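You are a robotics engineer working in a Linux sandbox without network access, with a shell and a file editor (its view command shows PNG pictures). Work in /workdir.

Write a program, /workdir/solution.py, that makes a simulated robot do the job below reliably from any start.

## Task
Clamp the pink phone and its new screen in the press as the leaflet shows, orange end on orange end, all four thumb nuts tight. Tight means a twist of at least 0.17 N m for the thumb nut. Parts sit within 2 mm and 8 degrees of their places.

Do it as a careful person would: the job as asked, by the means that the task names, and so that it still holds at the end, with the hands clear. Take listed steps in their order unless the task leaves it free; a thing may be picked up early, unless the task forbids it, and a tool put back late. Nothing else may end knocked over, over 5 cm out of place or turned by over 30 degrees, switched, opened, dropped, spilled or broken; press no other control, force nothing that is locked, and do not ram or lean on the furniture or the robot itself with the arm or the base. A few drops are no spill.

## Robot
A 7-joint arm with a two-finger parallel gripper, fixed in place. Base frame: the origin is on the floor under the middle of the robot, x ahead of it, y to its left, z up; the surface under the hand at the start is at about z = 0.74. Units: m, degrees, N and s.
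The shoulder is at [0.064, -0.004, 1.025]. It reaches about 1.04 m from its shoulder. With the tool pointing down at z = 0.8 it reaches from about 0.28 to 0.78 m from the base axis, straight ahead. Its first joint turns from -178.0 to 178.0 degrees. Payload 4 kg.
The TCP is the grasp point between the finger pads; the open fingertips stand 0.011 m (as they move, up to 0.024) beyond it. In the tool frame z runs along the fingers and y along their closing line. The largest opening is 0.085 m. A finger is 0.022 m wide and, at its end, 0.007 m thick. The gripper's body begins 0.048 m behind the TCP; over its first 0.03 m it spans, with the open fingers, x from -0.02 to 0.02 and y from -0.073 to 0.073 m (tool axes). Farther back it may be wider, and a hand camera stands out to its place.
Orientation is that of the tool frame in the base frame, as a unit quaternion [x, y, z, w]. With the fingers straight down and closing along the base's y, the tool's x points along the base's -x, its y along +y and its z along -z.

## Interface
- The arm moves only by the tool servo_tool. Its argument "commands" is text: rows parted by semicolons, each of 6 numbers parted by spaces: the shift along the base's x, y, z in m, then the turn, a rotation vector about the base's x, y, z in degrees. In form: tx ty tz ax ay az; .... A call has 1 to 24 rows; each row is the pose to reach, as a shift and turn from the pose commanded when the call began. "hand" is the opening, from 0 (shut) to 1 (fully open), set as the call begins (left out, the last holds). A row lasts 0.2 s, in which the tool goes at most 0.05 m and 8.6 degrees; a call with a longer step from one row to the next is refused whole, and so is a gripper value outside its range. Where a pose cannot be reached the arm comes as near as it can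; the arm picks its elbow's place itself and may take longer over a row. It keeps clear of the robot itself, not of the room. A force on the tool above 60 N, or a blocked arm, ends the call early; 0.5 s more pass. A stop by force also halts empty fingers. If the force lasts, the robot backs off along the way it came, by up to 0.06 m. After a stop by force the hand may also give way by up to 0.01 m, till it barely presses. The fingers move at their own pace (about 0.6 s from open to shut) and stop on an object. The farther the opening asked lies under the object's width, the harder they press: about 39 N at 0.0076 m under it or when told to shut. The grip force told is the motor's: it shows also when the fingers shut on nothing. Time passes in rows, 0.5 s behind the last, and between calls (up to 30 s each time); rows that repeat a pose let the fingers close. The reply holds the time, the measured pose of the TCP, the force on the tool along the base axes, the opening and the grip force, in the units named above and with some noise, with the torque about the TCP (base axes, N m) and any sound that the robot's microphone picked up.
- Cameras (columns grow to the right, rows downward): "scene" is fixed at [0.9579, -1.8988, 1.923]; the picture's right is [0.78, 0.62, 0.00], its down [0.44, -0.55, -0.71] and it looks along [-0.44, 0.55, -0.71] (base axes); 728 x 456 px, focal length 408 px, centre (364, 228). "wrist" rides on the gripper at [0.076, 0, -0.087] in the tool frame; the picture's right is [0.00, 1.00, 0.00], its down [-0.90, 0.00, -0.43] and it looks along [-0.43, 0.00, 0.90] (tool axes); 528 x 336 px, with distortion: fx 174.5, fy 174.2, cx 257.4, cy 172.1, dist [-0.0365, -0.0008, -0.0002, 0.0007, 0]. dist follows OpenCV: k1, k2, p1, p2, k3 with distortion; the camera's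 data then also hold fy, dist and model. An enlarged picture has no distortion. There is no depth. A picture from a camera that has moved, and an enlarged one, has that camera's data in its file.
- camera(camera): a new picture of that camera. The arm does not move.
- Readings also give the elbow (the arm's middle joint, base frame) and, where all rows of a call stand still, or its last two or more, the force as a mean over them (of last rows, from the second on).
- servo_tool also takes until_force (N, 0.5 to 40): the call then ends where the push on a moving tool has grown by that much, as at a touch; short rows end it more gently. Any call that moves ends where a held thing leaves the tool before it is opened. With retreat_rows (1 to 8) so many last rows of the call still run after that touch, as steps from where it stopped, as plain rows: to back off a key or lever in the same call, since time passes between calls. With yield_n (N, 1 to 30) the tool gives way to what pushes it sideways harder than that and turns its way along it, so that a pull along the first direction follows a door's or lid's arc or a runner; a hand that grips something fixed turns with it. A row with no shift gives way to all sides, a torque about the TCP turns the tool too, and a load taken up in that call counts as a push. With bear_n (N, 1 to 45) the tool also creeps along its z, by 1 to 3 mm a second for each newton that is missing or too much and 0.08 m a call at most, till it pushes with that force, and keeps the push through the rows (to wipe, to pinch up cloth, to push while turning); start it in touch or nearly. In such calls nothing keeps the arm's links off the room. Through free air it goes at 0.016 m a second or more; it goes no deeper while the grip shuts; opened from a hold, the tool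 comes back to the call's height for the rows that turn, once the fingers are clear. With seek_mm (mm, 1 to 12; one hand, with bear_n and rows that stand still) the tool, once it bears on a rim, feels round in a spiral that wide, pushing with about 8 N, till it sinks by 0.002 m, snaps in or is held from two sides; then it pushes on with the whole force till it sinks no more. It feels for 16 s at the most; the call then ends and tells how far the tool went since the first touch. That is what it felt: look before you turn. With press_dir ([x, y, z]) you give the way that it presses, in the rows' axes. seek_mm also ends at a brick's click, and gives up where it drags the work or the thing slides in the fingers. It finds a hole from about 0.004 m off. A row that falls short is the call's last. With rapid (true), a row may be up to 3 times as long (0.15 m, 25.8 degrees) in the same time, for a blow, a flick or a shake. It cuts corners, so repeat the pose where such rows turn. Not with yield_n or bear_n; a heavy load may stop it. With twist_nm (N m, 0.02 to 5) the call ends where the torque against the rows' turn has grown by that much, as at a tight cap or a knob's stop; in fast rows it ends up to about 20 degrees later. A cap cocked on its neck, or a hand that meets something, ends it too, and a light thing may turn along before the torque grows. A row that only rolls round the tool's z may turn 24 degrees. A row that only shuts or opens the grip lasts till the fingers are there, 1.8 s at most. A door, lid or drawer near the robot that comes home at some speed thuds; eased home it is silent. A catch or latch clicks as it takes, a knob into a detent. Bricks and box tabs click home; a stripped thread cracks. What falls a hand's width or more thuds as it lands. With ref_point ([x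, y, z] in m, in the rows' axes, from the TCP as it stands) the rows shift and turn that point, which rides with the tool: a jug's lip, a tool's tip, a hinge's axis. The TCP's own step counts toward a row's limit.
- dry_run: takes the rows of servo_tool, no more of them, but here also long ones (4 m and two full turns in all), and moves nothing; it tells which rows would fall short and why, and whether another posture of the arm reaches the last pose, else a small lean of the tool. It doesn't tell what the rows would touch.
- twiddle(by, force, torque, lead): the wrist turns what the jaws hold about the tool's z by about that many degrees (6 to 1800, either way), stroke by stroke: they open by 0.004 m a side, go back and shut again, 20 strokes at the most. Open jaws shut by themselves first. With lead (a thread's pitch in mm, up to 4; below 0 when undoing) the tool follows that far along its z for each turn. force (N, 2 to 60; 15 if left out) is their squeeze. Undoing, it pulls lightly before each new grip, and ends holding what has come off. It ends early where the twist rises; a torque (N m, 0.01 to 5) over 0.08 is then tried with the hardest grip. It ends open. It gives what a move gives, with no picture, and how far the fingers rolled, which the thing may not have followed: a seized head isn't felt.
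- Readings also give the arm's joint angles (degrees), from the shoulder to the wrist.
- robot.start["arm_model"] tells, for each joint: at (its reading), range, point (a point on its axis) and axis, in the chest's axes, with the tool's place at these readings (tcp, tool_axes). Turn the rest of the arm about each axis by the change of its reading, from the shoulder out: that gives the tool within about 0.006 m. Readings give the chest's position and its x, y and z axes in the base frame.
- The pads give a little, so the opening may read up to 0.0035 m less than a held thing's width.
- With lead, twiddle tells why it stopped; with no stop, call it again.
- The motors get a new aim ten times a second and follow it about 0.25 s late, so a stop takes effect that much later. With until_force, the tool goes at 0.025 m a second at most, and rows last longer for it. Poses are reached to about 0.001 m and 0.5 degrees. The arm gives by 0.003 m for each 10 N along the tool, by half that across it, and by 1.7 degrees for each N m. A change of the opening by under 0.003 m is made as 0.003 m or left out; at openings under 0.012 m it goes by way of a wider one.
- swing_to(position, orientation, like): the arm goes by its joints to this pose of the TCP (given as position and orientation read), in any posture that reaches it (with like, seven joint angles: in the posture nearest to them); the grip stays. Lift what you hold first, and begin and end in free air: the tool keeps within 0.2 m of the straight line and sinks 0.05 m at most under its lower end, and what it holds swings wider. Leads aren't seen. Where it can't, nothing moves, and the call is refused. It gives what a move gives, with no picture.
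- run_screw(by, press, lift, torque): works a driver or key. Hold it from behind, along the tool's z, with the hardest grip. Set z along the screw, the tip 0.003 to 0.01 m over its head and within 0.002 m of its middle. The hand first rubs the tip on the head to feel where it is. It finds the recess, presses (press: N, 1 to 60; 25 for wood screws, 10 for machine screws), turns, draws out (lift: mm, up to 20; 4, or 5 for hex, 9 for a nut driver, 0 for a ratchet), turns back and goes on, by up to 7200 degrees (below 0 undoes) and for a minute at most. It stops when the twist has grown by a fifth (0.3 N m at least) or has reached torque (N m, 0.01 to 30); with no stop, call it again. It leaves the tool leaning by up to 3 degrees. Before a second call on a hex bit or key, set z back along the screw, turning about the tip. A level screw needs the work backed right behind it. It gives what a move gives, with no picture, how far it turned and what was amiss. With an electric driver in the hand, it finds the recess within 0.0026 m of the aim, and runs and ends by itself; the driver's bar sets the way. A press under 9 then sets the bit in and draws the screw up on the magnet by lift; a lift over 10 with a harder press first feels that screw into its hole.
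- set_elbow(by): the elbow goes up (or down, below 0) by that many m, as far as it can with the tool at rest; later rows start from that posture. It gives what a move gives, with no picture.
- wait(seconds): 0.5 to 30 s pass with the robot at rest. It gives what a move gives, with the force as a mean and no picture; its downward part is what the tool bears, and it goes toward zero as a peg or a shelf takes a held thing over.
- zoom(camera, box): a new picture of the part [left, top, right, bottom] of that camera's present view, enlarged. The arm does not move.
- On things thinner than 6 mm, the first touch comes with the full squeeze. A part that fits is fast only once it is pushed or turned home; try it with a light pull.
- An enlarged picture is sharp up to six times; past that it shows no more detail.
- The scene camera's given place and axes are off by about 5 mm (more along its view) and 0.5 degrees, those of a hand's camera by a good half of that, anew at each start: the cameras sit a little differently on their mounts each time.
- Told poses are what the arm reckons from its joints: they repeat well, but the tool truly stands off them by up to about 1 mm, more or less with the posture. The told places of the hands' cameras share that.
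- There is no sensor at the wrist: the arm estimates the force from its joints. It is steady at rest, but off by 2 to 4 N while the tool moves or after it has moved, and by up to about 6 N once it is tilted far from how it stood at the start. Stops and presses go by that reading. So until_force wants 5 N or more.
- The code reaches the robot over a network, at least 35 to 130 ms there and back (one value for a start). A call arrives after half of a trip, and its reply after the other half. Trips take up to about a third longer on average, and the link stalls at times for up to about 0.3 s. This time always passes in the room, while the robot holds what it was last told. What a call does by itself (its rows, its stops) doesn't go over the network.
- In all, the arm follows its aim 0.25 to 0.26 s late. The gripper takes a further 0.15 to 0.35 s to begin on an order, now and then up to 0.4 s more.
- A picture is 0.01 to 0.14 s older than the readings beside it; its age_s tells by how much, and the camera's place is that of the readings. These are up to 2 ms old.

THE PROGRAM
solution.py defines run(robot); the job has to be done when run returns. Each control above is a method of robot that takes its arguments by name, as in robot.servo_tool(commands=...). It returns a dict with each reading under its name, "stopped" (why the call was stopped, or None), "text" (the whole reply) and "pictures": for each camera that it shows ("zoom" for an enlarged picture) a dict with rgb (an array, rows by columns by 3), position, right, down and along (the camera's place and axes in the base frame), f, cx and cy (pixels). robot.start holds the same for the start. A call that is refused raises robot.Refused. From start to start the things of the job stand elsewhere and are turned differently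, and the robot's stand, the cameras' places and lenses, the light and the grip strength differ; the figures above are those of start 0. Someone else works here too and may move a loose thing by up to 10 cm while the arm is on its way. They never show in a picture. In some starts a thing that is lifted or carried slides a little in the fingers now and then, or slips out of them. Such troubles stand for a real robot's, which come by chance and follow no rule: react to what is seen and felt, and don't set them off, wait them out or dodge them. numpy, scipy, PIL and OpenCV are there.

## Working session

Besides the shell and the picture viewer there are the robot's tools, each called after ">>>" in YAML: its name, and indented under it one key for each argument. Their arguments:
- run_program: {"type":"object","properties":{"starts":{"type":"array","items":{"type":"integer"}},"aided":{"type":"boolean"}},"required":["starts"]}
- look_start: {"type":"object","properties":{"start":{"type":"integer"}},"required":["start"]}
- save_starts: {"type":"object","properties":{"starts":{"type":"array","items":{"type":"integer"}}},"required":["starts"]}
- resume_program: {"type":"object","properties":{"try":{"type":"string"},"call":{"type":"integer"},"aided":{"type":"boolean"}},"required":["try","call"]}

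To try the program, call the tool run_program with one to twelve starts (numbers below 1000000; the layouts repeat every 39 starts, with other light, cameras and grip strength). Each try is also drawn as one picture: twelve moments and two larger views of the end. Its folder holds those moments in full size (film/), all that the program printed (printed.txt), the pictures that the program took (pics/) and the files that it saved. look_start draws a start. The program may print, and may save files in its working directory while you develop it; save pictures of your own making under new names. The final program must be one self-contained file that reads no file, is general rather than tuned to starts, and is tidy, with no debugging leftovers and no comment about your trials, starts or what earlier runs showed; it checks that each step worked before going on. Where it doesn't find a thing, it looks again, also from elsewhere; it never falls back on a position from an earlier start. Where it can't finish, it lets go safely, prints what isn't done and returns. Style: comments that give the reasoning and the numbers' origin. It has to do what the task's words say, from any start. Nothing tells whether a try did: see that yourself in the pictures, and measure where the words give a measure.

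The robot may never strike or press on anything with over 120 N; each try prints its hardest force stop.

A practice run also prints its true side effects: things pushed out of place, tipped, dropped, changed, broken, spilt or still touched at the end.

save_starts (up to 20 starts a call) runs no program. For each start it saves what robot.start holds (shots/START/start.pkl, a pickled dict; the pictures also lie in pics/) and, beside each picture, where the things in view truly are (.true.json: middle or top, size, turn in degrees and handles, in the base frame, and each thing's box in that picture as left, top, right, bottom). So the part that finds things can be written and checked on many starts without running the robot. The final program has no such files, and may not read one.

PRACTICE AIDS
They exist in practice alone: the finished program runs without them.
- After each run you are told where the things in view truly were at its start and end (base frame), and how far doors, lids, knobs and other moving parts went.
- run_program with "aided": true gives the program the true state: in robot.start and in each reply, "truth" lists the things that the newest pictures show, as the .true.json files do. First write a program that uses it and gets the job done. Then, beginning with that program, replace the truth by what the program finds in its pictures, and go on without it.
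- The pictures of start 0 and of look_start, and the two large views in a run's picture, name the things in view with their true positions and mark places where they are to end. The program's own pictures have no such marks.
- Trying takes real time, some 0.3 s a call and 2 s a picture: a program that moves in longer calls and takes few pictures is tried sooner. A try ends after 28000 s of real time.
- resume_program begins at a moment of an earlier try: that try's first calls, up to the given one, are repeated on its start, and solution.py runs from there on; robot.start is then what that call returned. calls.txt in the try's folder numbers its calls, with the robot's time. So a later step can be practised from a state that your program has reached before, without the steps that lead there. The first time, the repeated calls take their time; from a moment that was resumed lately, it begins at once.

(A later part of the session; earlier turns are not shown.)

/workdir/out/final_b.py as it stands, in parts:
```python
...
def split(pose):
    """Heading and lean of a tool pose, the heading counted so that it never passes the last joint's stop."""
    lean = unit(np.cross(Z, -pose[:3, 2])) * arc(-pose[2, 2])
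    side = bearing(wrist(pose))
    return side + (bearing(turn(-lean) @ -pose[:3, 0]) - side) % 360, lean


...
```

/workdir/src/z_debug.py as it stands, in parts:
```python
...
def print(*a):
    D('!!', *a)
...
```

>>> run_program:
  starts: [212,213,214,215,216,217,218,219,220,221,222,223]

```text
start 212: the program ran to its end; ended at 1361 s after 348 calls; force stops 0; side effects: none; picture: runs/049_start212/film.png
truly, at the start (base frame, m): corner block middle [0.496, 0.243, 0.754], turned 92.0 degrees; corner block middle [0.477, 0.137, 0.749], turned -56.0 degrees; corner block middle [0.555, 0.301, 0.754], turned -60.0 degrees; corner block middle [0.616, 0.251, 0.754], turned 148.0 degrees; open pink phone middle [0.239, 0.507, 0.755], turned -51.0 degrees; new glass screen middle [0.313, 0.567, 0.753], turned -51.0 degrees; pressure plate middle [0.387, 0.626, 0.757], turned -51.0 degrees; clamp bar middle [0.656, 0.306, 0.756], turned -45.0 degrees; clamp bar middle [0.695, 0.345, 0.756], turned -45.0 degrees; spring buffer middle [0.322, 0.354, 0.745], turned 92.0 degrees; spring buffer middle [0.348, 0.406, 0.745], turned 45.0 degrees; thumb nut middle [0.59, 0.466, 0.747], turned 41.0 degrees; thumb nut middle [0.371, 0.288, 0.747], turned -164.0 degrees; thumb nut middle [0.42, 0.339, 0.747], turned -173.0 degrees; board cleaner bottle middle [-0.151, 0.504, 1.034], turned 45.0 degrees; screen parts board middle [0.313, 0.567, 0.746], turned -51.0 degrees
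truly, at the end (base frame, m): corner block middle [0.539, 0.405, 0.764], turned -46.0 degrees; corner block middle [0.494, 0.359, 0.764], turned -134.0 degrees; corner block middle [0.447, 0.497, 0.764], turned 46.0 degrees; corner block middle [0.402, 0.452, 0.764], turned 135.0 degrees; pressure plate middle [0.47, 0.428, 0.774], turned -45.0 degrees; clamp bar middle [0.496, 0.403, 0.783], turned -135.0 degrees; clamp bar middle [0.445, 0.454, 0.783], turned 44.0 degrees; spring buffer middle [0.463, 0.37, 0.792], turned 85.0 degrees; spring buffer middle [0.411, 0.42, 0.792], turned -9.0 degrees; thumb nut middle [0.462, 0.369, 0.804], turned 152.0 degrees; thumb nut middle [0.411, 0.42, 0.804], turned -40.0 degrees; thumb nut middle [0.529, 0.436, 0.804], turned -54.0 degrees; thumb nut middle [0.478, 0.487, 0.804], turned 0.0 degrees; screen press base middle [0.47, 0.428, 0.772], turned -45.0 degrees; clamp parts board middle [0.61, 0.26, 0.746], turned -45.0 degrees; screen parts board middle [0.314, 0.567, 0.746], turned -51.0 degrees

start 213: the program ran to its end; ended at 1236 s after 359 calls; force stops 0; side effects: none; picture: runs/049_start213/film.png
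truly, at the start (base frame, m): corner block middle [0.357, 0.303, 0.749], turned -153.0 degrees; corner block middle [0.464, 0.242, 0.749], turned 34.0 degrees; corner block middle [0.745, 0.195, 0.754], turned -44.0 degrees; corner block middle [0.381, 0.263, 0.749], turned -68.0 degrees; open pink phone middle [0.246, 0.438, 0.755], turned -47.0 degrees; new glass screen middle [0.315, 0.503, 0.753], turned -47.0 degrees; pressure plate middle [0.384, 0.569, 0.757], turned -47.0 degrees; clamp bar middle [0.691, 0.27, 0.756], turned -45.0 degrees; clamp bar middle [0.73, 0.309, 0.756], turned -45.0 degrees; spring buffer middle [0.583, 0.111, 0.75], turned 88.0 degrees; spring buffer middle [0.634, 0.36, 0.75], turned 45.0 degrees; spring buffer middle [0.493, 0.121, 0.745], turned -97.0 degrees; thumb nut middle [0.613, 0.456, 0.747], turned 101.0 degrees; thumb nut middle [0.418, 0.333, 0.747], turned -161.0 degrees; small battery middle [0.707, 0.021, 0.756], turned -45.0 degrees
truly, at the end (base frame, m): corner block middle [0.529, 0.323, 0.764], turned -134.0 degrees; corner block middle [0.482, 0.46, 0.764], turned 46.0 degrees; corner block middle [0.437, 0.415, 0.764], turned 136.0 degrees; corner block middle [0.574, 0.368, 0.764], turned -46.0 degrees; pressure plate middle [0.505, 0.392, 0.774], turned -45.0 degrees; clamp bar middle [0.48, 0.417, 0.783], turned 45.0 degrees; clamp bar middle [0.53, 0.365, 0.783], turned 45.0 degrees; spring buffer middle [0.446, 0.383, 0.792], turned 82.0 degrees; spring buffer middle [0.498, 0.333, 0.792], turned 40.0 degrees; thumb nut middle [0.513, 0.45, 0.804], turned 84.0 degrees; thumb nut middle [0.564, 0.399, 0.804], turned -149.0 degrees; thumb nut middle [0.447, 0.384, 0.804], turned -47.0 degrees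; thumb nut middle [0.497, 0.333, 0.804], turned 144.0 degrees; screen press base middle [0.505, 0.391, 0.772], turned -45.0 degrees; clamp parts board middle [0.646, 0.224, 0.746], turned -45.0 degrees; screen parts board middle [0.314, 0.503, 0.746], turned -47.0 degrees
A step has failed: the thumb nut has to be taken anew.

start 214: the program ran to its end; ended at 1200 s after 347 calls; force stops 0; side effects: none; picture: runs/049_start214/film.png
truly, at the start (base frame, m): corner block middle [0.443, 0.301, 0.749], turned 83.0 degrees; corner block middle [0.693, 0.271, 0.749], turned 91.0 degrees; corner block middle [0.368, -0.033, 0.749], turned -71.0 degrees; corner block middle [0.522, 0.066, 0.754], turned 82.0 degrees; open pink phone middle [0.461, 0.505, 0.755], turned -91.0 degrees; new glass screen middle [0.556, 0.503, 0.753], turned -91.0 degrees; pressure plate middle [0.651, 0.501, 0.757], turned -91.0 degrees; clamp bar middle [0.63, 0.052, 0.756], turned -90.0 degrees; clamp bar middle [0.685, 0.052, 0.756], turned -90.0 degrees; spring buffer middle [0.4, 0.318, 0.745], turned -143.0 degrees; spring buffer middle [0.484, 0.209, 0.745], turned -125.0 degrees; spring buffer middle [0.462, 0.038, 0.75], turned 59.0 degrees; thumb nut middle [0.447, 0.365, 0.747], turned 2.0 degrees; thumb nut middle [0.442, 0.229, 0.747], turned -73.0 degrees; thumb nut middle [0.464, -0.051, 0.752], turned 117.0 degrees; thumb nut middle [0.517, -0.061, 0.749], turned 100.0 degrees
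truly, at the end (base frame, m): corner block middle [0.617, 0.335, 0.764], turned 1.0 degrees; corner block middle [0.553, 0.335, 0.764], turned 90.0 degrees; corner block middle [0.617, 0.205, 0.764], turned -92.0 degrees; corner block middle [0.553, 0.205, 0.764], turned -180.0 degrees; pressure plate middle [0.585, 0.27, 0.774], turned -90.0 degrees; clamp bar middle [0.585, 0.234, 0.783], turned 180.0 degrees; clamp bar middle [0.586, 0.307, 0.783], turned 180.0 degrees; spring buffer middle [0.538, 0.235, 0.792], turned 177.0 degrees; thumb nut middle [0.538, 0.306, 0.804], turned 120.0 degrees; thumb nut middle [0.538, 0.234, 0.804], turned 46.0 degrees; thumb nut middle [0.632, 0.306, 0.804], turned -124.0 degrees; thumb nut middle [0.632, 0.234, 0.804], turned -157.0 degrees; screen press base middle [0.585, 0.27, 0.772], turned -90.0 degrees; clamp parts board middle [0.565, 0.052, 0.746], turned -90.0 degrees; press leaflet middle [0.841, 0.274, 0.873], turned -90.0 degrees; screen parts board middle [0.556, 0.503, 0.746], turned -91.0 degrees
A step has failed: the thumb nut is not where it was.

start 215: the program ran to its end; ended at 1192 s after 354 calls; force stops 0; side effects: none; picture: runs/049_start215/film.png
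truly, at the start (base frame, m): corner block middle [0.611, 0.187, 0.754], turned 150.0 degrees; corner block middle [0.332, 0.367, 0.749], turned -143.0 degrees; corner block middle [0.73, 0.29, 0.753], turned -15.0 degrees; corner block middle [0.422, 0.339, 0.749], turned -142.0 degrees; open pink phone middle [0.203, 0.527, 0.755], turned -49.0 degrees; new glass screen middle [0.275, 0.59, 0.753], turned -49.0 degrees; pressure plate middle [0.347, 0.652, 0.757], turned -49.0 degrees; clamp bar middle [0.621, 0.341, 0.756], turned -45.0 degrees; clamp bar middle [0.66, 0.38, 0.756], turned -45.0 degrees; spring buffer middle [0.283, 0.392, 0.745], turned 107.0 degrees; thumb nut middle [0.52, 0.156, 0.752], turned 169.0 degrees; thumb nut middle [0.559, 0.212, 0.752], turned 70.0 degrees; thumb nut middle [0.796, 0.445, 0.747], turned -1.0 degrees; thumb nut middle [0.678, 0.251, 0.752], turned -22.0 degrees; screen press base middle [0.435, 0.463, 0.772], turned -45.0 degrees; clamp parts board middle [0.575, 0.295, 0.746], turned -45.0 degrees
truly, at the end (base frame, m): corner block middle [0.366, 0.487, 0.764], turned 135.0 degrees; corner block middle [0.411, 0.532, 0.764], turned 45.0 degrees; corner block middle [0.503, 0.44, 0.764], turned -47.0 degrees; corner block middle [0.458, 0.395, 0.764], turned -135.0 degrees; pressure plate middle [0.434, 0.464, 0.774], turned -45.0 degrees; clamp bar middle [0.46, 0.439, 0.783], turned -135.0 degrees; clamp bar middle [0.41, 0.489, 0.783], turned 44.0 degrees; spring buffer middle [0.427, 0.405, 0.792], turned 105.0 degrees; spring buffer middle [0.376, 0.455, 0.792], turned 11.0 degrees; thumb nut middle [0.493, 0.471, 0.804], turned -74.0 degrees; thumb nut middle [0.376, 0.456, 0.804], turned -171.0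 degrees; thumb nut middle [0.442, 0.522, 0.804], turned 110.0 degrees; thumb nut middle [0.427, 0.405, 0.804], turned 88.0 degrees; screen press base middle [0.435, 0.463, 0.772], turned -45.0 degrees; clamp parts board middle [0.575, 0.295, 0.746], turned -45.0 degrees; screen parts board middle [0.275, 0.589, 0.746], turned -49.0 degrees
A step has failed: the thumb nut has to be taken anew.

start 216: the program ran to its end; ended at 1291 s after 361 calls; force stops 0; side effects: none; picture: runs/049_start216/film.png
truly, at the start (base frame, m): corner block middle [0.401, 0.256, 0.749], turned -45.0 degrees; corner block middle [0.41, 0.2, 0.749], turned -175.0 degrees; corner block middle [0.428, 0.11, 0.749], turned -120.0 degrees; corner block middle [0.728, 0.183, 0.754], turned -36.0 degrees; open pink phone middle [0.237, 0.429, 0.755], turned -40.0 degrees; new glass screen middle [0.298, 0.502, 0.753], turned -40.0 degrees; pressure plate middle [0.358, 0.575, 0.757], turned -40.0 degrees; clamp bar middle [0.656, 0.235, 0.756], turned -45.0 degrees; clamp bar middle [0.695, 0.274, 0.756], turned -45.0 degrees; spring buffer middle [0.595, 0.231, 0.75], turned -148.0 degrees; spring buffer middle [0.316, 0.276, 0.745], turned 96.0 degrees; spring buffer middle [0.583, 0.174, 0.75], turned 83.0 degrees; spring buffer middle [0.481, 0.084, 0.745], turned 161.0 degrees; thumb nut middle [0.633, 0.165, 0.752], turned 60.0 degrees; thumb nut middle [0.355, 0.231, 0.747], turned 59.0 degrees; thumb nut middle [0.711, 0.132, 0.75], turned -133.0 degrees
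truly, at the end (base frame, m): corner block middle [0.539, 0.334, 0.764], turned -47.0 degrees; corner block middle [0.493, 0.289, 0.764], turned -135.0 degrees; corner block middle [0.401, 0.381, 0.764], turned 136.0 degrees; corner block middle [0.447, 0.426, 0.764], turned 46.0 degrees; new glass screen middle [0.47, 0.358, 0.767], turned -45.0 degrees; pressure plate middle [0.47, 0.358, 0.774], turned -45.0 degrees; clamp bar middle [0.496, 0.332, 0.783], turned 45.0 degrees; clamp bar middle [0.445, 0.383, 0.783], turned -135.0 degrees; spring buffer middle [0.463, 0.299, 0.792], turned 92.0 degrees; thumb nut middle [0.411, 0.349, 0.804], turned 175.0 degrees; thumb nut middle [0.529, 0.365, 0.804], turned 180.0 degrees; thumb nut middle [0.478, 0.416, 0.804], turned -120.0 degrees; thumb nut middle [0.462, 0.299, 0.804], turned 53.0 degrees; screen press base middle [0.47, 0.357, 0.772], turned -45.0 degrees; clamp parts board middle [0.61, 0.189, 0.746], turned -45.0 degrees; press leaflet middle [0.625, 0.553, 0.873], turned -44.0 degrees
A step has failed: the phone is not where it was.
A step has failed: the thumb nut has to be taken anew.

start 217: the program ran to its end; ended at 1233 s after 350 calls; force stops 0; side effects: none; picture: runs/049_start217/film.png
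truly, at the start (base frame, m): corner block middle [0.558, 0.154, 0.754], turned 79.0 degrees; corner block middle [0.601, 0.316, 0.754], turned 147.0 degrees; corner block middle [0.497, 0.117, 0.754], turned -14.0 degrees; open pink phone middle [0.226, 0.432, 0.755], turned -54.0 degrees; new glass screen middle [0.302, 0.488, 0.753], turned -54.0 degrees; pressure plate middle [0.379, 0.544, 0.757], turned -54.0 degrees; clamp bar middle [0.656, 0.235, 0.756], turned -45.0 degrees; clamp bar middle [0.695, 0.274, 0.756], turned -45.0 degrees; spring buffer middle [0.507, 0.457, 0.745], turned -175.0 degrees; spring buffer middle [0.379, 0.287, 0.745], turned 145.0 degrees; spring buffer middle [0.539, 0.421, 0.745], turned -77.0 degrees; spring buffer middle [0.583, 0.37, 0.745], turned -146.0 degrees; thumb nut middle [0.405, 0.14, 0.747], turned -68.0 degrees; thumb nut middle [0.601, 0.05, 0.752], turned 31.0 degrees; thumb nut middle [0.551, 0.011, 0.747], turned 3.0 degrees; thumb nut middle [0.59, 0.222, 0.752], turned 172.0 degrees
truly, at the end (base frame, m): corner block middle [0.493, 0.288, 0.764], turned -135.0 degrees; corner block middle [0.539, 0.334, 0.764], turned -46.0 degrees; corner block middle [0.447, 0.425, 0.764], turned 47.0 degrees; open pink phone middle [0.471, 0.357, 0.762], turned -45.0 degrees; new glass screen middle [0.47, 0.357, 0.767], turned -45.0 degrees; pressure plate middle [0.47, 0.356, 0.774], turned -45.0 degrees; clamp bar middle [0.445, 0.382, 0.783], turned -135.0 degrees; clamp bar middle [0.496, 0.331, 0.783], turned 45.0 degrees; spring buffer middle [0.462, 0.298, 0.792], turned -179.0 degrees; thumb nut middle [0.529, 0.365, 0.804], turned 46.0 degrees; thumb nut middle [0.462, 0.298, 0.804], turned 146.0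 degrees; thumb nut middle [0.411, 0.349, 0.804], turned 94.0 degrees; thumb nut middle [0.478, 0.415, 0.804], turned -77.0 degrees; screen press base middle [0.47, 0.357, 0.772], turned -45.0 degrees; clamp parts board middle [0.61, 0.189, 0.746], turned -45.0 degrees; screen parts board middle [0.303, 0.488, 0.746], turned -54.0 degrees
A step has failed: stopped in row 4: the held thing left the tool; the commanded pose is now the measured one.
The clamp bar has slipped out.

start 218: the program ran to its end; ended at 1355 s after 364 calls; force stops 0; side effects: none; picture: runs/049_start218/film.png
truly, at the start (base frame, m): corner block middle [0.433, 0.198, 0.749], turned 37.0 degrees; corner block middle [0.659, 0.131, 0.754], turned 109.0 degrees; corner block middle [0.488, 0.169, 0.754], turned 145.0 degrees; open pink phone middle [0.251, 0.463, 0.755], turned -43.0 degrees; new glass screen middle [0.316, 0.532, 0.753], turned -43.0 degrees; pressure plate middle [0.382, 0.601, 0.757], turned -43.0 degrees; clamp bar middle [0.671, 0.243, 0.756], turned -44.0 degrees; clamp bar middle [0.71, 0.283, 0.756], turned -44.0 degrees; spring buffer middle [0.32, 0.355, 0.745], turned -59.0 degrees; spring buffer middle [0.473, 0.235, 0.745], turned 29.0 degrees; spring buffer middle [0.438, 0.3, 0.745], turned -49.0 degrees; thumb nut middle [0.555, 0.492, 0.747], turned -92.0 degrees; thumb nut middle [0.363, 0.394, 0.747], turned 86.0 degrees; thumb nut middle [0.652, 0.371, 0.752], turned -158.0 degrees; thumb nut middle [0.63, 0.084, 0.752], turned -101.0 degrees; small battery middle [0.707, 0.021, 0.756], turned -45.0 degrees
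truly, at the end (base frame, m): corner block middle [0.575, 0.37, 0.764], turned -46.0 degrees; corner block middle [0.529, 0.325, 0.764], turned -136.0 degrees; corner block middle [0.483, 0.462, 0.764], turned 46.0 degrees; corner block middle [0.438, 0.417, 0.764], turned 134.0 degrees; pressure plate middle [0.506, 0.393, 0.774], turned -45.0 degrees; clamp bar middle [0.481, 0.419, 0.783], turned 45.0 degrees; clamp bar middle [0.532, 0.368, 0.783], turned 45.0 degrees; spring buffer middle [0.498, 0.336, 0.792], turned 30.0 degrees; spring buffer middle [0.514, 0.452, 0.792], turned -32.0 degrees; thumb nut middle [0.447, 0.386, 0.804], turned 32.0 degrees; thumb nut middle [0.565, 0.401, 0.804], turned -153.0 degrees; thumb nut middle [0.514, 0.452, 0.804], turned -43.0 degrees; thumb nut middle [0.498, 0.335, 0.804], turned 16.0 degrees; screen press base middle [0.506, 0.393, 0.772], turned -45.0 degrees; clamp parts board middle [0.626, 0.197, 0.746], turned -44.0 degrees; press leaflet middle [0.685, 0.572, 0.873], turned -45.0 degrees

start 219: the program ran to its end; ended at 1166 s after 341 calls; force stops 0; side effects: none; picture: runs/049_start219/film.png
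truly, at the start (base frame, m): corner block middle [0.541, 0.289, 0.754], turned -20.0 degrees; corner block middle [0.286, 0.358, 0.749], turned -146.0 degrees; corner block middle [0.643, 0.13, 0.752], turned 133.0 degrees; corner block middle [0.617, 0.184, 0.754], turned 34.0 degrees; open pink phone middle [0.197, 0.445, 0.755], turned -45.0 degrees; new glass screen middle [0.264, 0.512, 0.753], turned -45.0 degrees; pressure plate middle [0.331, 0.579, 0.757], turned -45.0 degrees; clamp bar middle [0.621, 0.27, 0.756], turned -45.0 degrees; clamp bar middle [0.66, 0.309, 0.756], turned -45.0 degrees; spring buffer middle [0.306, 0.326, 0.745], turned 47.0 degrees; spring buffer middle [0.562, 0.13, 0.75], turned -28.0 degrees; spring buffer middle [0.261, 0.319, 0.745], turned -2.0 degrees; thumb nut middle [0.381, 0.277, 0.747], turned -149.0 degrees; thumb nut middle [0.502, 0.036, 0.747], turned -154.0 degrees; thumb nut middle [0.432, 0.239, 0.75], turned 78.0 degrees; thumb nut middle [0.393, 0.169, 0.747], turned 33.0 degrees
truly, at the end (base frame, m): corner block middle [0.459, 0.324, 0.764], turned -135.0 degrees; corner block middle [0.504, 0.369, 0.764], turned -46.0 degrees; corner block middle [0.366, 0.415, 0.764], turned 137.0 degrees; open pink phone middle [0.435, 0.393, 0.762], turned -44.0 degrees; new glass screen middle [0.435, 0.392, 0.767], turned -44.0 degrees; pressure plate middle [0.435, 0.392, 0.774], turned -44.0 degrees; clamp bar middle [0.461, 0.367, 0.783], turned 45.0 degrees; clamp bar middle [0.41, 0.417, 0.783], turned 45.0 degrees; spring buffer middle [0.442, 0.332, 0.794], turned 99.0 degrees; thumb nut middle [0.376, 0.383, 0.804], turned -33.0 degrees; thumb nut middle [0.428, 0.333, 0.804], turned -171.0 degrees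; thumb nut middle [0.494, 0.4, 0.804], turned -163.0 degrees; thumb nut middle [0.442, 0.45, 0.804], turned 155.0 degrees; screen press base middle [0.435, 0.392, 0.772], turned -45.0 degrees; clamp parts board middle [0.575, 0.224, 0.746], turned -45.0 degrees; screen parts board middle [0.264, 0.512, 0.746], turned -45.0 degrees

start 220: the program ran to its end; ended at 1227 s after 341 calls; force stops 0; side effects: none; picture: runs/049_start220/film.png
truly, at the start (base frame, m): corner block middle [0.411, 0.348, 0.749], turned -53.0 degrees; corner block middle [0.468, 0.28, 0.749], turned -123.0 degrees; corner block middle [0.688, 0.103, 0.752], turned 149.0 degrees; corner block middle [0.485, 0.207, 0.754], turned 84.0 degrees; open pink phone middle [0.283, 0.45, 0.755], turned -36.0 degrees; new glass screen middle [0.339, 0.527, 0.753], turned -36.0 degrees; pressure plate middle [0.395, 0.603, 0.757], turned -36.0 degrees; clamp bar middle [0.691, 0.27, 0.756], turned -45.0 degrees; clamp bar middle [0.73, 0.309, 0.756], turned -45.0 degrees; spring buffer middle [0.409, 0.246, 0.745], turned 18.0 degrees; spring buffer middle [0.834, 0.355, 0.745], turned -180.0 degrees; spring buffer middle [0.817, 0.261, 0.75], turned 156.0 degrees; spring buffer middle [0.57, 0.12, 0.75], turned -72.0 degrees; thumb nut middle [0.535, 0.506, 0.747], turned -64.0 degrees; thumb nut middle [0.36, 0.33, 0.747], turned 175.0 degrees; thumb nut middle [0.579, 0.018, 0.747], turned 82.0 degrees
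truly, at the end (base frame, m): corner block middle [0.529, 0.324, 0.764], turned -134.0 degrees; corner block middle [0.574, 0.37, 0.764], turned -45.0 degrees; corner block middle [0.482, 0.461, 0.764], turned 45.0 degrees; corner block middle [0.437, 0.416, 0.764], turned 135.0 degrees; open pink phone middle [0.506, 0.393, 0.762], turned -45.0 degrees; new glass screen middle [0.505, 0.393, 0.767], turned -45.0 degrees; pressure plate middle [0.506, 0.393, 0.774], turned -45.0 degrees; clamp bar middle [0.48, 0.418, 0.783], turned 45.0 degrees; clamp bar middle [0.531, 0.368, 0.783], turned 45.0 degrees; spring buffer middle [0.498, 0.334, 0.792], turned 154.0 degrees; thumb nut middle [0.447, 0.385, 0.804], turned -65.0 degrees; thumb nut middle [0.564, 0.401, 0.804], turned -161.0 degrees; thumb nut middle [0.498, 0.334, 0.804], turned 113.0 degrees; screen press base middle [0.505, 0.393, 0.772], turned -45.0 degrees; clamp parts board middle [0.645, 0.224, 0.746], turned -45.0 degrees; screen parts board middle [0.339, 0.526, 0.746], turned -36.0 degrees

start 221: the program ran to its end; ended at 1322 s after 361 calls; force stops 0; side effects: none; picture: runs/049_start221/film.png
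truly, at the start (base frame, m): corner block middle [0.613, 0.224, 0.754], turned 77.0 degrees; corner block middle [0.425, 0.222, 0.749], turned -64.0 degrees; corner block middle [0.673, 0.091, 0.752], turned 42.0 degrees; corner block middle [0.461, 0.18, 0.752], turned 25.0 degrees; open pink phone middle [0.259, 0.459, 0.755], turned -46.0 degrees; new glass screen middle [0.327, 0.525, 0.753], turned -46.0 degrees; pressure plate middle [0.394, 0.591, 0.757], turned -46.0 degrees; clamp bar middle [0.691, 0.27, 0.756], turned -45.0 degrees; clamp bar middle [0.73, 0.309, 0.756], turned -45.0 degrees; spring buffer middle [0.359, 0.306, 0.745], turned -21.0 degrees; spring buffer middle [0.457, 0.257, 0.745], turned 4.0 degrees; spring buffer middle [0.541, 0.176, 0.75], turned -34.0 degrees; thumb nut middle [0.798, 0.245, 0.752], turned 98.0 degrees; thumb nut middle [0.842, 0.315, 0.747], turned -98.0 degrees; thumb nut middle [0.617, 0.169, 0.752], turned -36.0 degrees; thumb nut middle [0.593, 0.467, 0.747], turned -166.0 degrees
truly, at the end (base frame, m): corner block middle [0.437, 0.416, 0.764], turned 133.0 degrees; corner block middle [0.529, 0.324, 0.764], turned -134.0 degrees; corner block middle [0.574, 0.369, 0.764], turned -47.0 degrees; corner block middle [0.482, 0.461, 0.764], turned 46.0 degrees; open pink phone middle [0.506, 0.393, 0.762], turned -45.0 degrees; pressure plate middle [0.505, 0.392, 0.774], turned -45.0 degrees; clamp bar middle [0.48, 0.418, 0.783], turned -135.0 degrees; clamp bar middle [0.531, 0.367, 0.783], turned 45.0 degrees; spring buffer middle [0.498, 0.334, 0.792], turned -27.0 degrees; thumb nut middle [0.498, 0.334, 0.804], turned -160.0 degrees; thumb nut middle [0.447, 0.385, 0.804], turned 17.0 degrees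; thumb nut middle [0.564, 0.4, 0.804], turned 75.0 degrees; thumb nut middle [0.513, 0.451, 0.804], turned -52.0 degrees; screen press base middle [0.505, 0.393, 0.772], turned -45.0 degrees; clamp parts board middle [0.646, 0.224, 0.746], turned -45.0 degrees; press leaflet middle [0.686, 0.571, 0.873], turned -44.0 degrees
A step has failed: the thumb nut has to be taken anew.
A step has failed: the thumb nut has to be taken anew.

start 222: the program ran to its end; ended at 1215 s after 353 calls; force stops 0; side effects: none; picture: runs/049_start222/film.png
truly, at the start (base frame, m): corner block middle [0.286, 0.264, 0.749], turned 94.0 degrees; corner block middle [0.59, 0.079, 0.752], turned -132.0 degrees; corner block middle [0.55, 0.322, 0.754], turned -14.0 degrees; open pink phone middle [0.173, 0.408, 0.755], turned -47.0 degrees; new glass screen middle [0.242, 0.473, 0.753], turned -47.0 degrees; pressure plate middle [0.311, 0.538, 0.757], turned -47.0 degrees; clamp bar middle [0.585, 0.235, 0.756], turned -45.0 degrees; clamp bar middle [0.624, 0.274, 0.756], turned -45.0 degrees; spring buffer middle [0.236, 0.297, 0.745], turned 85.0 degrees; spring buffer middle [0.418, 0.075, 0.745], turned 38.0 degrees; spring buffer middle [0.509, -0.042, 0.745], turned -96.0 degrees; thumb nut middle [0.467, 0.042, 0.75], turned 171.0 degrees; thumb nut middle [0.376, 0.148, 0.752], turned 157.0 degrees; thumb nut middle [0.338, 0.187, 0.747], turned -20.0 degrees; screen parts board middle [0.242, 0.473, 0.746], turned -47.0 degrees; board cleaner bottle middle [-0.221, 0.433, 1.034], turned 45.0 degrees
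truly, at the end (base frame, m): corner block middle [0.423, 0.288, 0.764], turned -134.0 degrees; corner block middle [0.468, 0.334, 0.764], turned -47.0 degrees; corner block middle [0.376, 0.426, 0.764], turned 46.0 degrees; pressure plate middle [0.4, 0.357, 0.774], turned -45.0 degrees; clamp bar middle [0.426, 0.332, 0.783], turned -135.0 degrees; clamp bar middle [0.374, 0.382, 0.783], turned 45.0 degrees; spring buffer middle [0.392, 0.298, 0.792], turned -96.0 degrees; thumb nut middle [0.407, 0.416, 0.804], turned -98.0 degrees; thumb nut middle [0.458, 0.365, 0.804], turned -94.0 degrees; thumb nut middle [0.341, 0.349, 0.804], turned 95.0 degrees; thumb nut middle [0.392, 0.298, 0.804], turned -126.0 degrees; screen press base middle [0.4, 0.357, 0.772], turned -45.0 degrees; clamp parts board middle [0.54, 0.189, 0.746], turned -45.0 degrees; screen parts board middle [0.242, 0.473, 0.746], turned -47.0 degrees; press leaflet middle [0.595, 0.52, 0.873], turned -45.0 degrees; small battery middle [0.601, -0.014, 0.756], turned -45.0 degrees
A step has failed: the thumb nut has to be taken anew.

start 223: the program ran to its end; ended at 1277 s after 381 calls; force stops 0; side effects: none; picture: runs/049_start223/film.png
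truly, at the start (base frame, m): corner block middle [0.406, 0.17, 0.749], turned 30.0 degrees; corner block middle [0.322, 0.311, 0.749], turned 63.0 degrees; corner block middle [0.57, 0.12, 0.754], turned 168.0 degrees; corner block middle [0.763, 0.212, 0.754], turned -119.0 degrees; open pink phone middle [0.236, 0.419, 0.755], turned -50.0 degrees; new glass screen middle [0.309, 0.479, 0.753], turned -50.0 degrees; pressure plate middle [0.382, 0.54, 0.757], turned -50.0 degrees; clamp bar middle [0.656, 0.235, 0.756], turned -45.0 degrees; clamp bar middle [0.695, 0.274, 0.756], turned -45.0 degrees; spring buffer middle [0.516, 0.137, 0.75], turned 168.0 degrees; spring buffer middle [0.406, 0.271, 0.745], turned -10.0 degrees; spring buffer middle [0.56, 0.293, 0.748], turned 28.0 degrees; spring buffer middle [0.605, 0.015, 0.745], turned -48.0 degrees; thumb nut middle [0.443, 0.213, 0.747], turned 53.0 degrees; thumb nut middle [0.806, 0.269, 0.747], turned -169.0 degrees; thumb nut middle [0.573, 0.425, 0.747], turned -100.0 degrees
truly, at the end (base frame, m): corner block middle [0.493, 0.289, 0.764], turned -135.0 degrees; corner block middle [0.402, 0.381, 0.764], turned 136.0 degrees; corner block middle [0.539, 0.334, 0.764], turned -46.0 degrees; open pink phone middle [0.471, 0.358, 0.762], turned -45.0 degrees; new glass screen middle [0.47, 0.358, 0.767], turned -45.0 degrees; pressure plate middle [0.471, 0.358, 0.774], turned -45.0 degrees; clamp bar middle [0.445, 0.383, 0.783], turned -135.0 degrees; clamp bar middle [0.496, 0.332, 0.783], turned 45.0 degrees; spring buffer middle [0.462, 0.299, 0.792], turned 6.0 degrees; thumb nut middle [0.462, 0.299, 0.804], turned 162.0 degrees; thumb nut middle [0.411, 0.349, 0.804], turned -100.0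 degrees; thumb nut middle [0.529, 0.365, 0.804], turned 7.0 degrees; screen press base middle [0.47, 0.357, 0.772], turned -45.0 degrees; clamp parts board middle [0.61, 0.189, 0.746], turned -45.0 degrees; screen parts board middle [0.309, 0.479, 0.746], turned -50.0 degrees; press leaflet middle [0.673, 0.519, 0.873], turned -46.0 degrees
A step has failed: the fingers missed the corner block.
A step has failed: the corner block is not where it was.
A step has failed: stopped in row 6: the held thing left the tool; the commanded pose is now the measured one.
The screen has slipped out.
A step has failed: the thumb nut has to be taken anew.
```

```bash
cd /workdir; python3 - <<'E'
from PIL import Image,ImageDraw
import glob
d='runs/049_start219'
calls=[l.split() for l in open(d+'/calls.txt') if l[0].isdigit()]
z=[int(c[0]) for c in calls if c[3]=='zoom']
ps=sorted(glob.glob(d+'/pics/*_zoom.png'),key=lambda p:int(p.split('/')[-1].split('_')[0]))
print([ (c[0],c[1]) for c in calls if c[3]=='twiddle']); print(z[-14:])
S=Image.new('RGB',(1600,510))
for i,k in enumerate((-12,-11,-8,-7,-6,-3,-2,-1)):
    im=Image.open(ps[k]).convert('RGB').resize((400,255)); ImageDraw.Draw(im).text((4,4),f'call {z[k]}',fill='yellow'); S.paste(im,(i%4*400,i//4*255))
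S.save('out/a.png')
E
```

```text
[('273', '495.9'), ('275', '557.1'), ('277', '596.6'), ('293', '676.3'), ('295', '749.4'), ('297', '788.8'), ('313', '873.3'), ('315', '944.3'), ('317', '990.5'), ('334', '1074.8'), ('336', '1137.3'), ('338', '1163.8')]
[284, 289, 290, 299, 302, 304, 309, 310, 319, 322, 325, 330, 331, 340]
```

View /workdir/out/a.png

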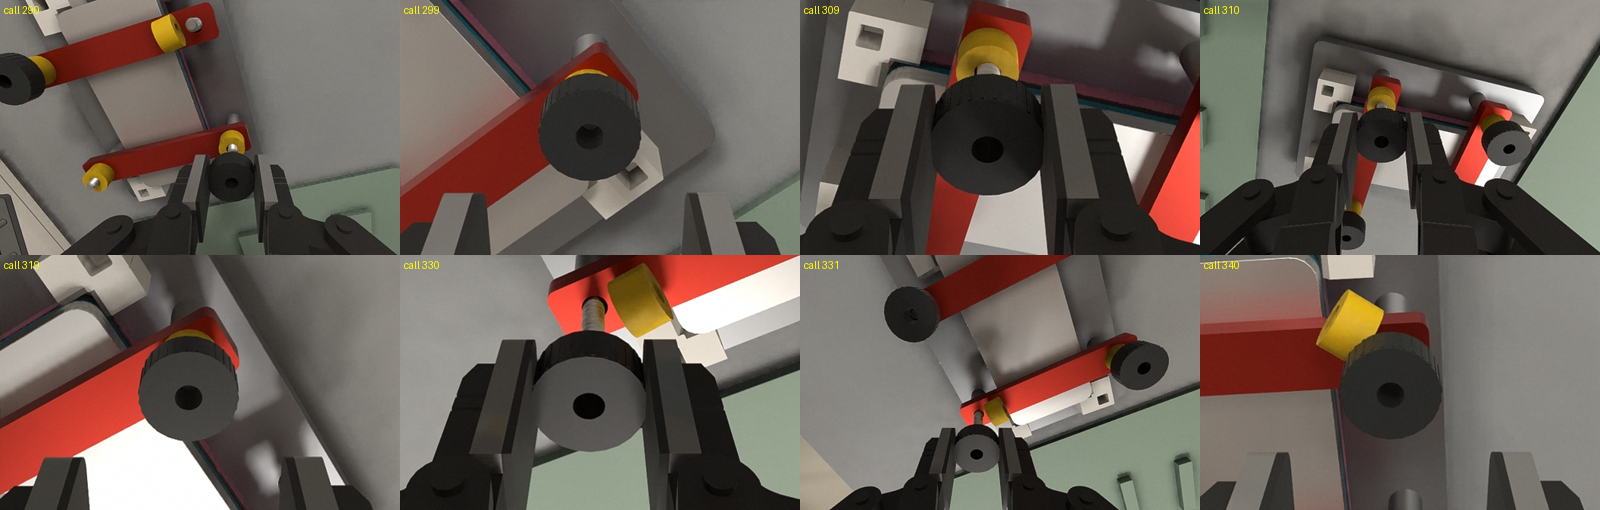

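```bash
cd /workdir; ls runs | tail -30; cat runs/049_start219/printed.txt; ls runs/049_start219/pics | wc -l; sed -n 190,345p runs/049_start219/calls.txt | cut -c1-200
```

```text
039_start205
039_start206
039_start207
039_start208
039_start209
039_start210
039_start211
040_start205
041_start205
042_start205
043_start205
044_start205
045_start205
045_start209
045_start210
046_start205
047_start205
048_start210
049_start212
049_start213
049_start214
049_start215
049_start216
049_start217
049_start218
049_start219
049_start220
049_start221
049_start222
049_start223
206
190 310.5 s zoom
191 311.5 s servo_tool
192 314.0 s servo_tool
193 314.1 s zoom
194 317.6 s servo_tool
195 319.1 s set_elbow
196 319.1 s zoom
197 320.8 s servo_tool
198 324.5 s servo_tool
199 326.4 s servo_tool
200 329.3 s servo_tool
201 329.4 s zoom
202 329.6 s zoom
203 330.6 s servo_tool
204 335.7 s servo_tool
205 337.1 s servo_tool
206 338.2 s servo_tool
207 339.2 s servo_tool
208 339.2 s zoom
209 340.3 s servo_tool
210 343.0 s servo_tool
211 343.1 s zoom
212 344.8 s servo_tool
213 344.9 s zoom
214 347.1 s servo_tool
215 347.2 s zoom
216 349.0 s servo_tool
217 352.8 s servo_tool
218 354.1 s servo_tool
219 356.9 s servo_tool
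220 356.9 s zoom
221 357.1 s zoom
222 358.1 s servo_tool
223 363.5 s servo_tool
224 364.6 s servo_tool
225 365.8 s servo_tool
226 365.8 s zoom
227 366.9 s servo_tool
228 369.0 s servo_tool
229 369.0 s zoom
230 370.8 s servo_tool
231 370.9 s zoom
232 372.6 s servo_tool
233 376.3 s servo_tool
234 377.6 s servo_tool
235 380.2 s servo_tool
236 380.3 s zoom
237 380.5 s zoom
238 381.6 s servo_tool
239 386.7 s servo_tool
240 387.9 s servo_tool
241 389.0 s servo_tool
242 389.1 s zoom
243 390.1 s servo_tool
244 392.2 s servo_tool
245 392.3 s zoom
246 394.3 s servo_tool
247 394.3 s zoom
248 396.2 s servo_tool
249 400.0 s servo_tool
250 401.9 s servo_tool
251 403.8 s servo_tool
252 403.9 s zoom
253 404.1 s zoom
254 405.1 s servo_tool
255 410.3 s servo_tool
256 411.8 s servo_tool
257 413.0 s servo_tool
258 413.9 s servo_tool
259 413.9 s zoom
260 415.0 s servo_tool
261 416.7 s servo_tool
262 416.8 s zoom
263 419.5 s servo_tool
264 419.5 s zoom
265 421.3 s servo_tool
266 425.3 s servo_tool
267 426.6 s servo_tool
268 428.6 s servo_tool
269 428.6 s zoom
270 428.9 s zoom
271 429.9 s servo_tool
272 432.8 s servo_tool
273 495.9 s twiddle
274 496.8 s servo_tool
275 557.1 s twiddle
276 558.0 s servo_tool
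277 596.6 s twiddle
278 597.9 s servo_tool
279 597.9 s zoom
280 599.0 s servo_tool
281 600.7 s servo_tool
282 600.8 s zoom
283 602.5 s servo_tool
284 602.6 s zoom
285 604.3 s servo_tool
286 608.3 s servo_tool
287 609.7 s servo_tool
288 611.4 s servo_tool
289 611.5 s zoom
290 611.7 s zoom
291 612.7 s servo_tool
292 615.9 s servo_tool
293 676.3 s twiddle
294 677.2 s servo_tool
295 749.4 s twiddle
296 750.4 s servo_tool
297 788.8 s twiddle
298 789.9 s servo_tool
299 790.0 s zoom
300 791.0 s servo_tool
301 792.8 s servo_tool
302 792.8 s zoom
303 797.6 s servo_tool
304 797.7 s zoom
305 799.5 s servo_tool
306 803.5 s servo_tool
307 804.6 s servo_tool
308 807.5 s servo_tool
309 807.5 s zoom
310 807.8 s zoom
311 808.8 s servo_tool
312 812.0 s servo_tool
313 873.3 s twiddle
314 874.2 s servo_tool
315 944.3 s twiddle
316 945.2 s servo_tool
317 990.5 s twiddle
318 991.6 s servo_tool
319 991.6 s zoom
320 992.7 s servo_tool
321 995.9 s servo_tool
322 995.9 s zoom
323 997.7 s servo_tool
324 999.0 s set_elbow
325 999.1 s zoom
326 1000.8 s servo_tool
327 1004.8 s servo_tool
328 1006.1 s servo_tool
329 1008.7 s servo_tool
330 1008.8 s zoom
331 1009.0 s zoom
332 1010.1 s servo_tool
333 1012.6 s servo_tool
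334 1074.8 s twiddle
335 1075.8 s servo_tool
336 1137.3 s twiddle
337 1138.3 s servo_tool
338 1163.8 s twiddle
339 1165.0 s servo_tool
340 1165.0 s zoom
341 1166.2 s servo_tool
```

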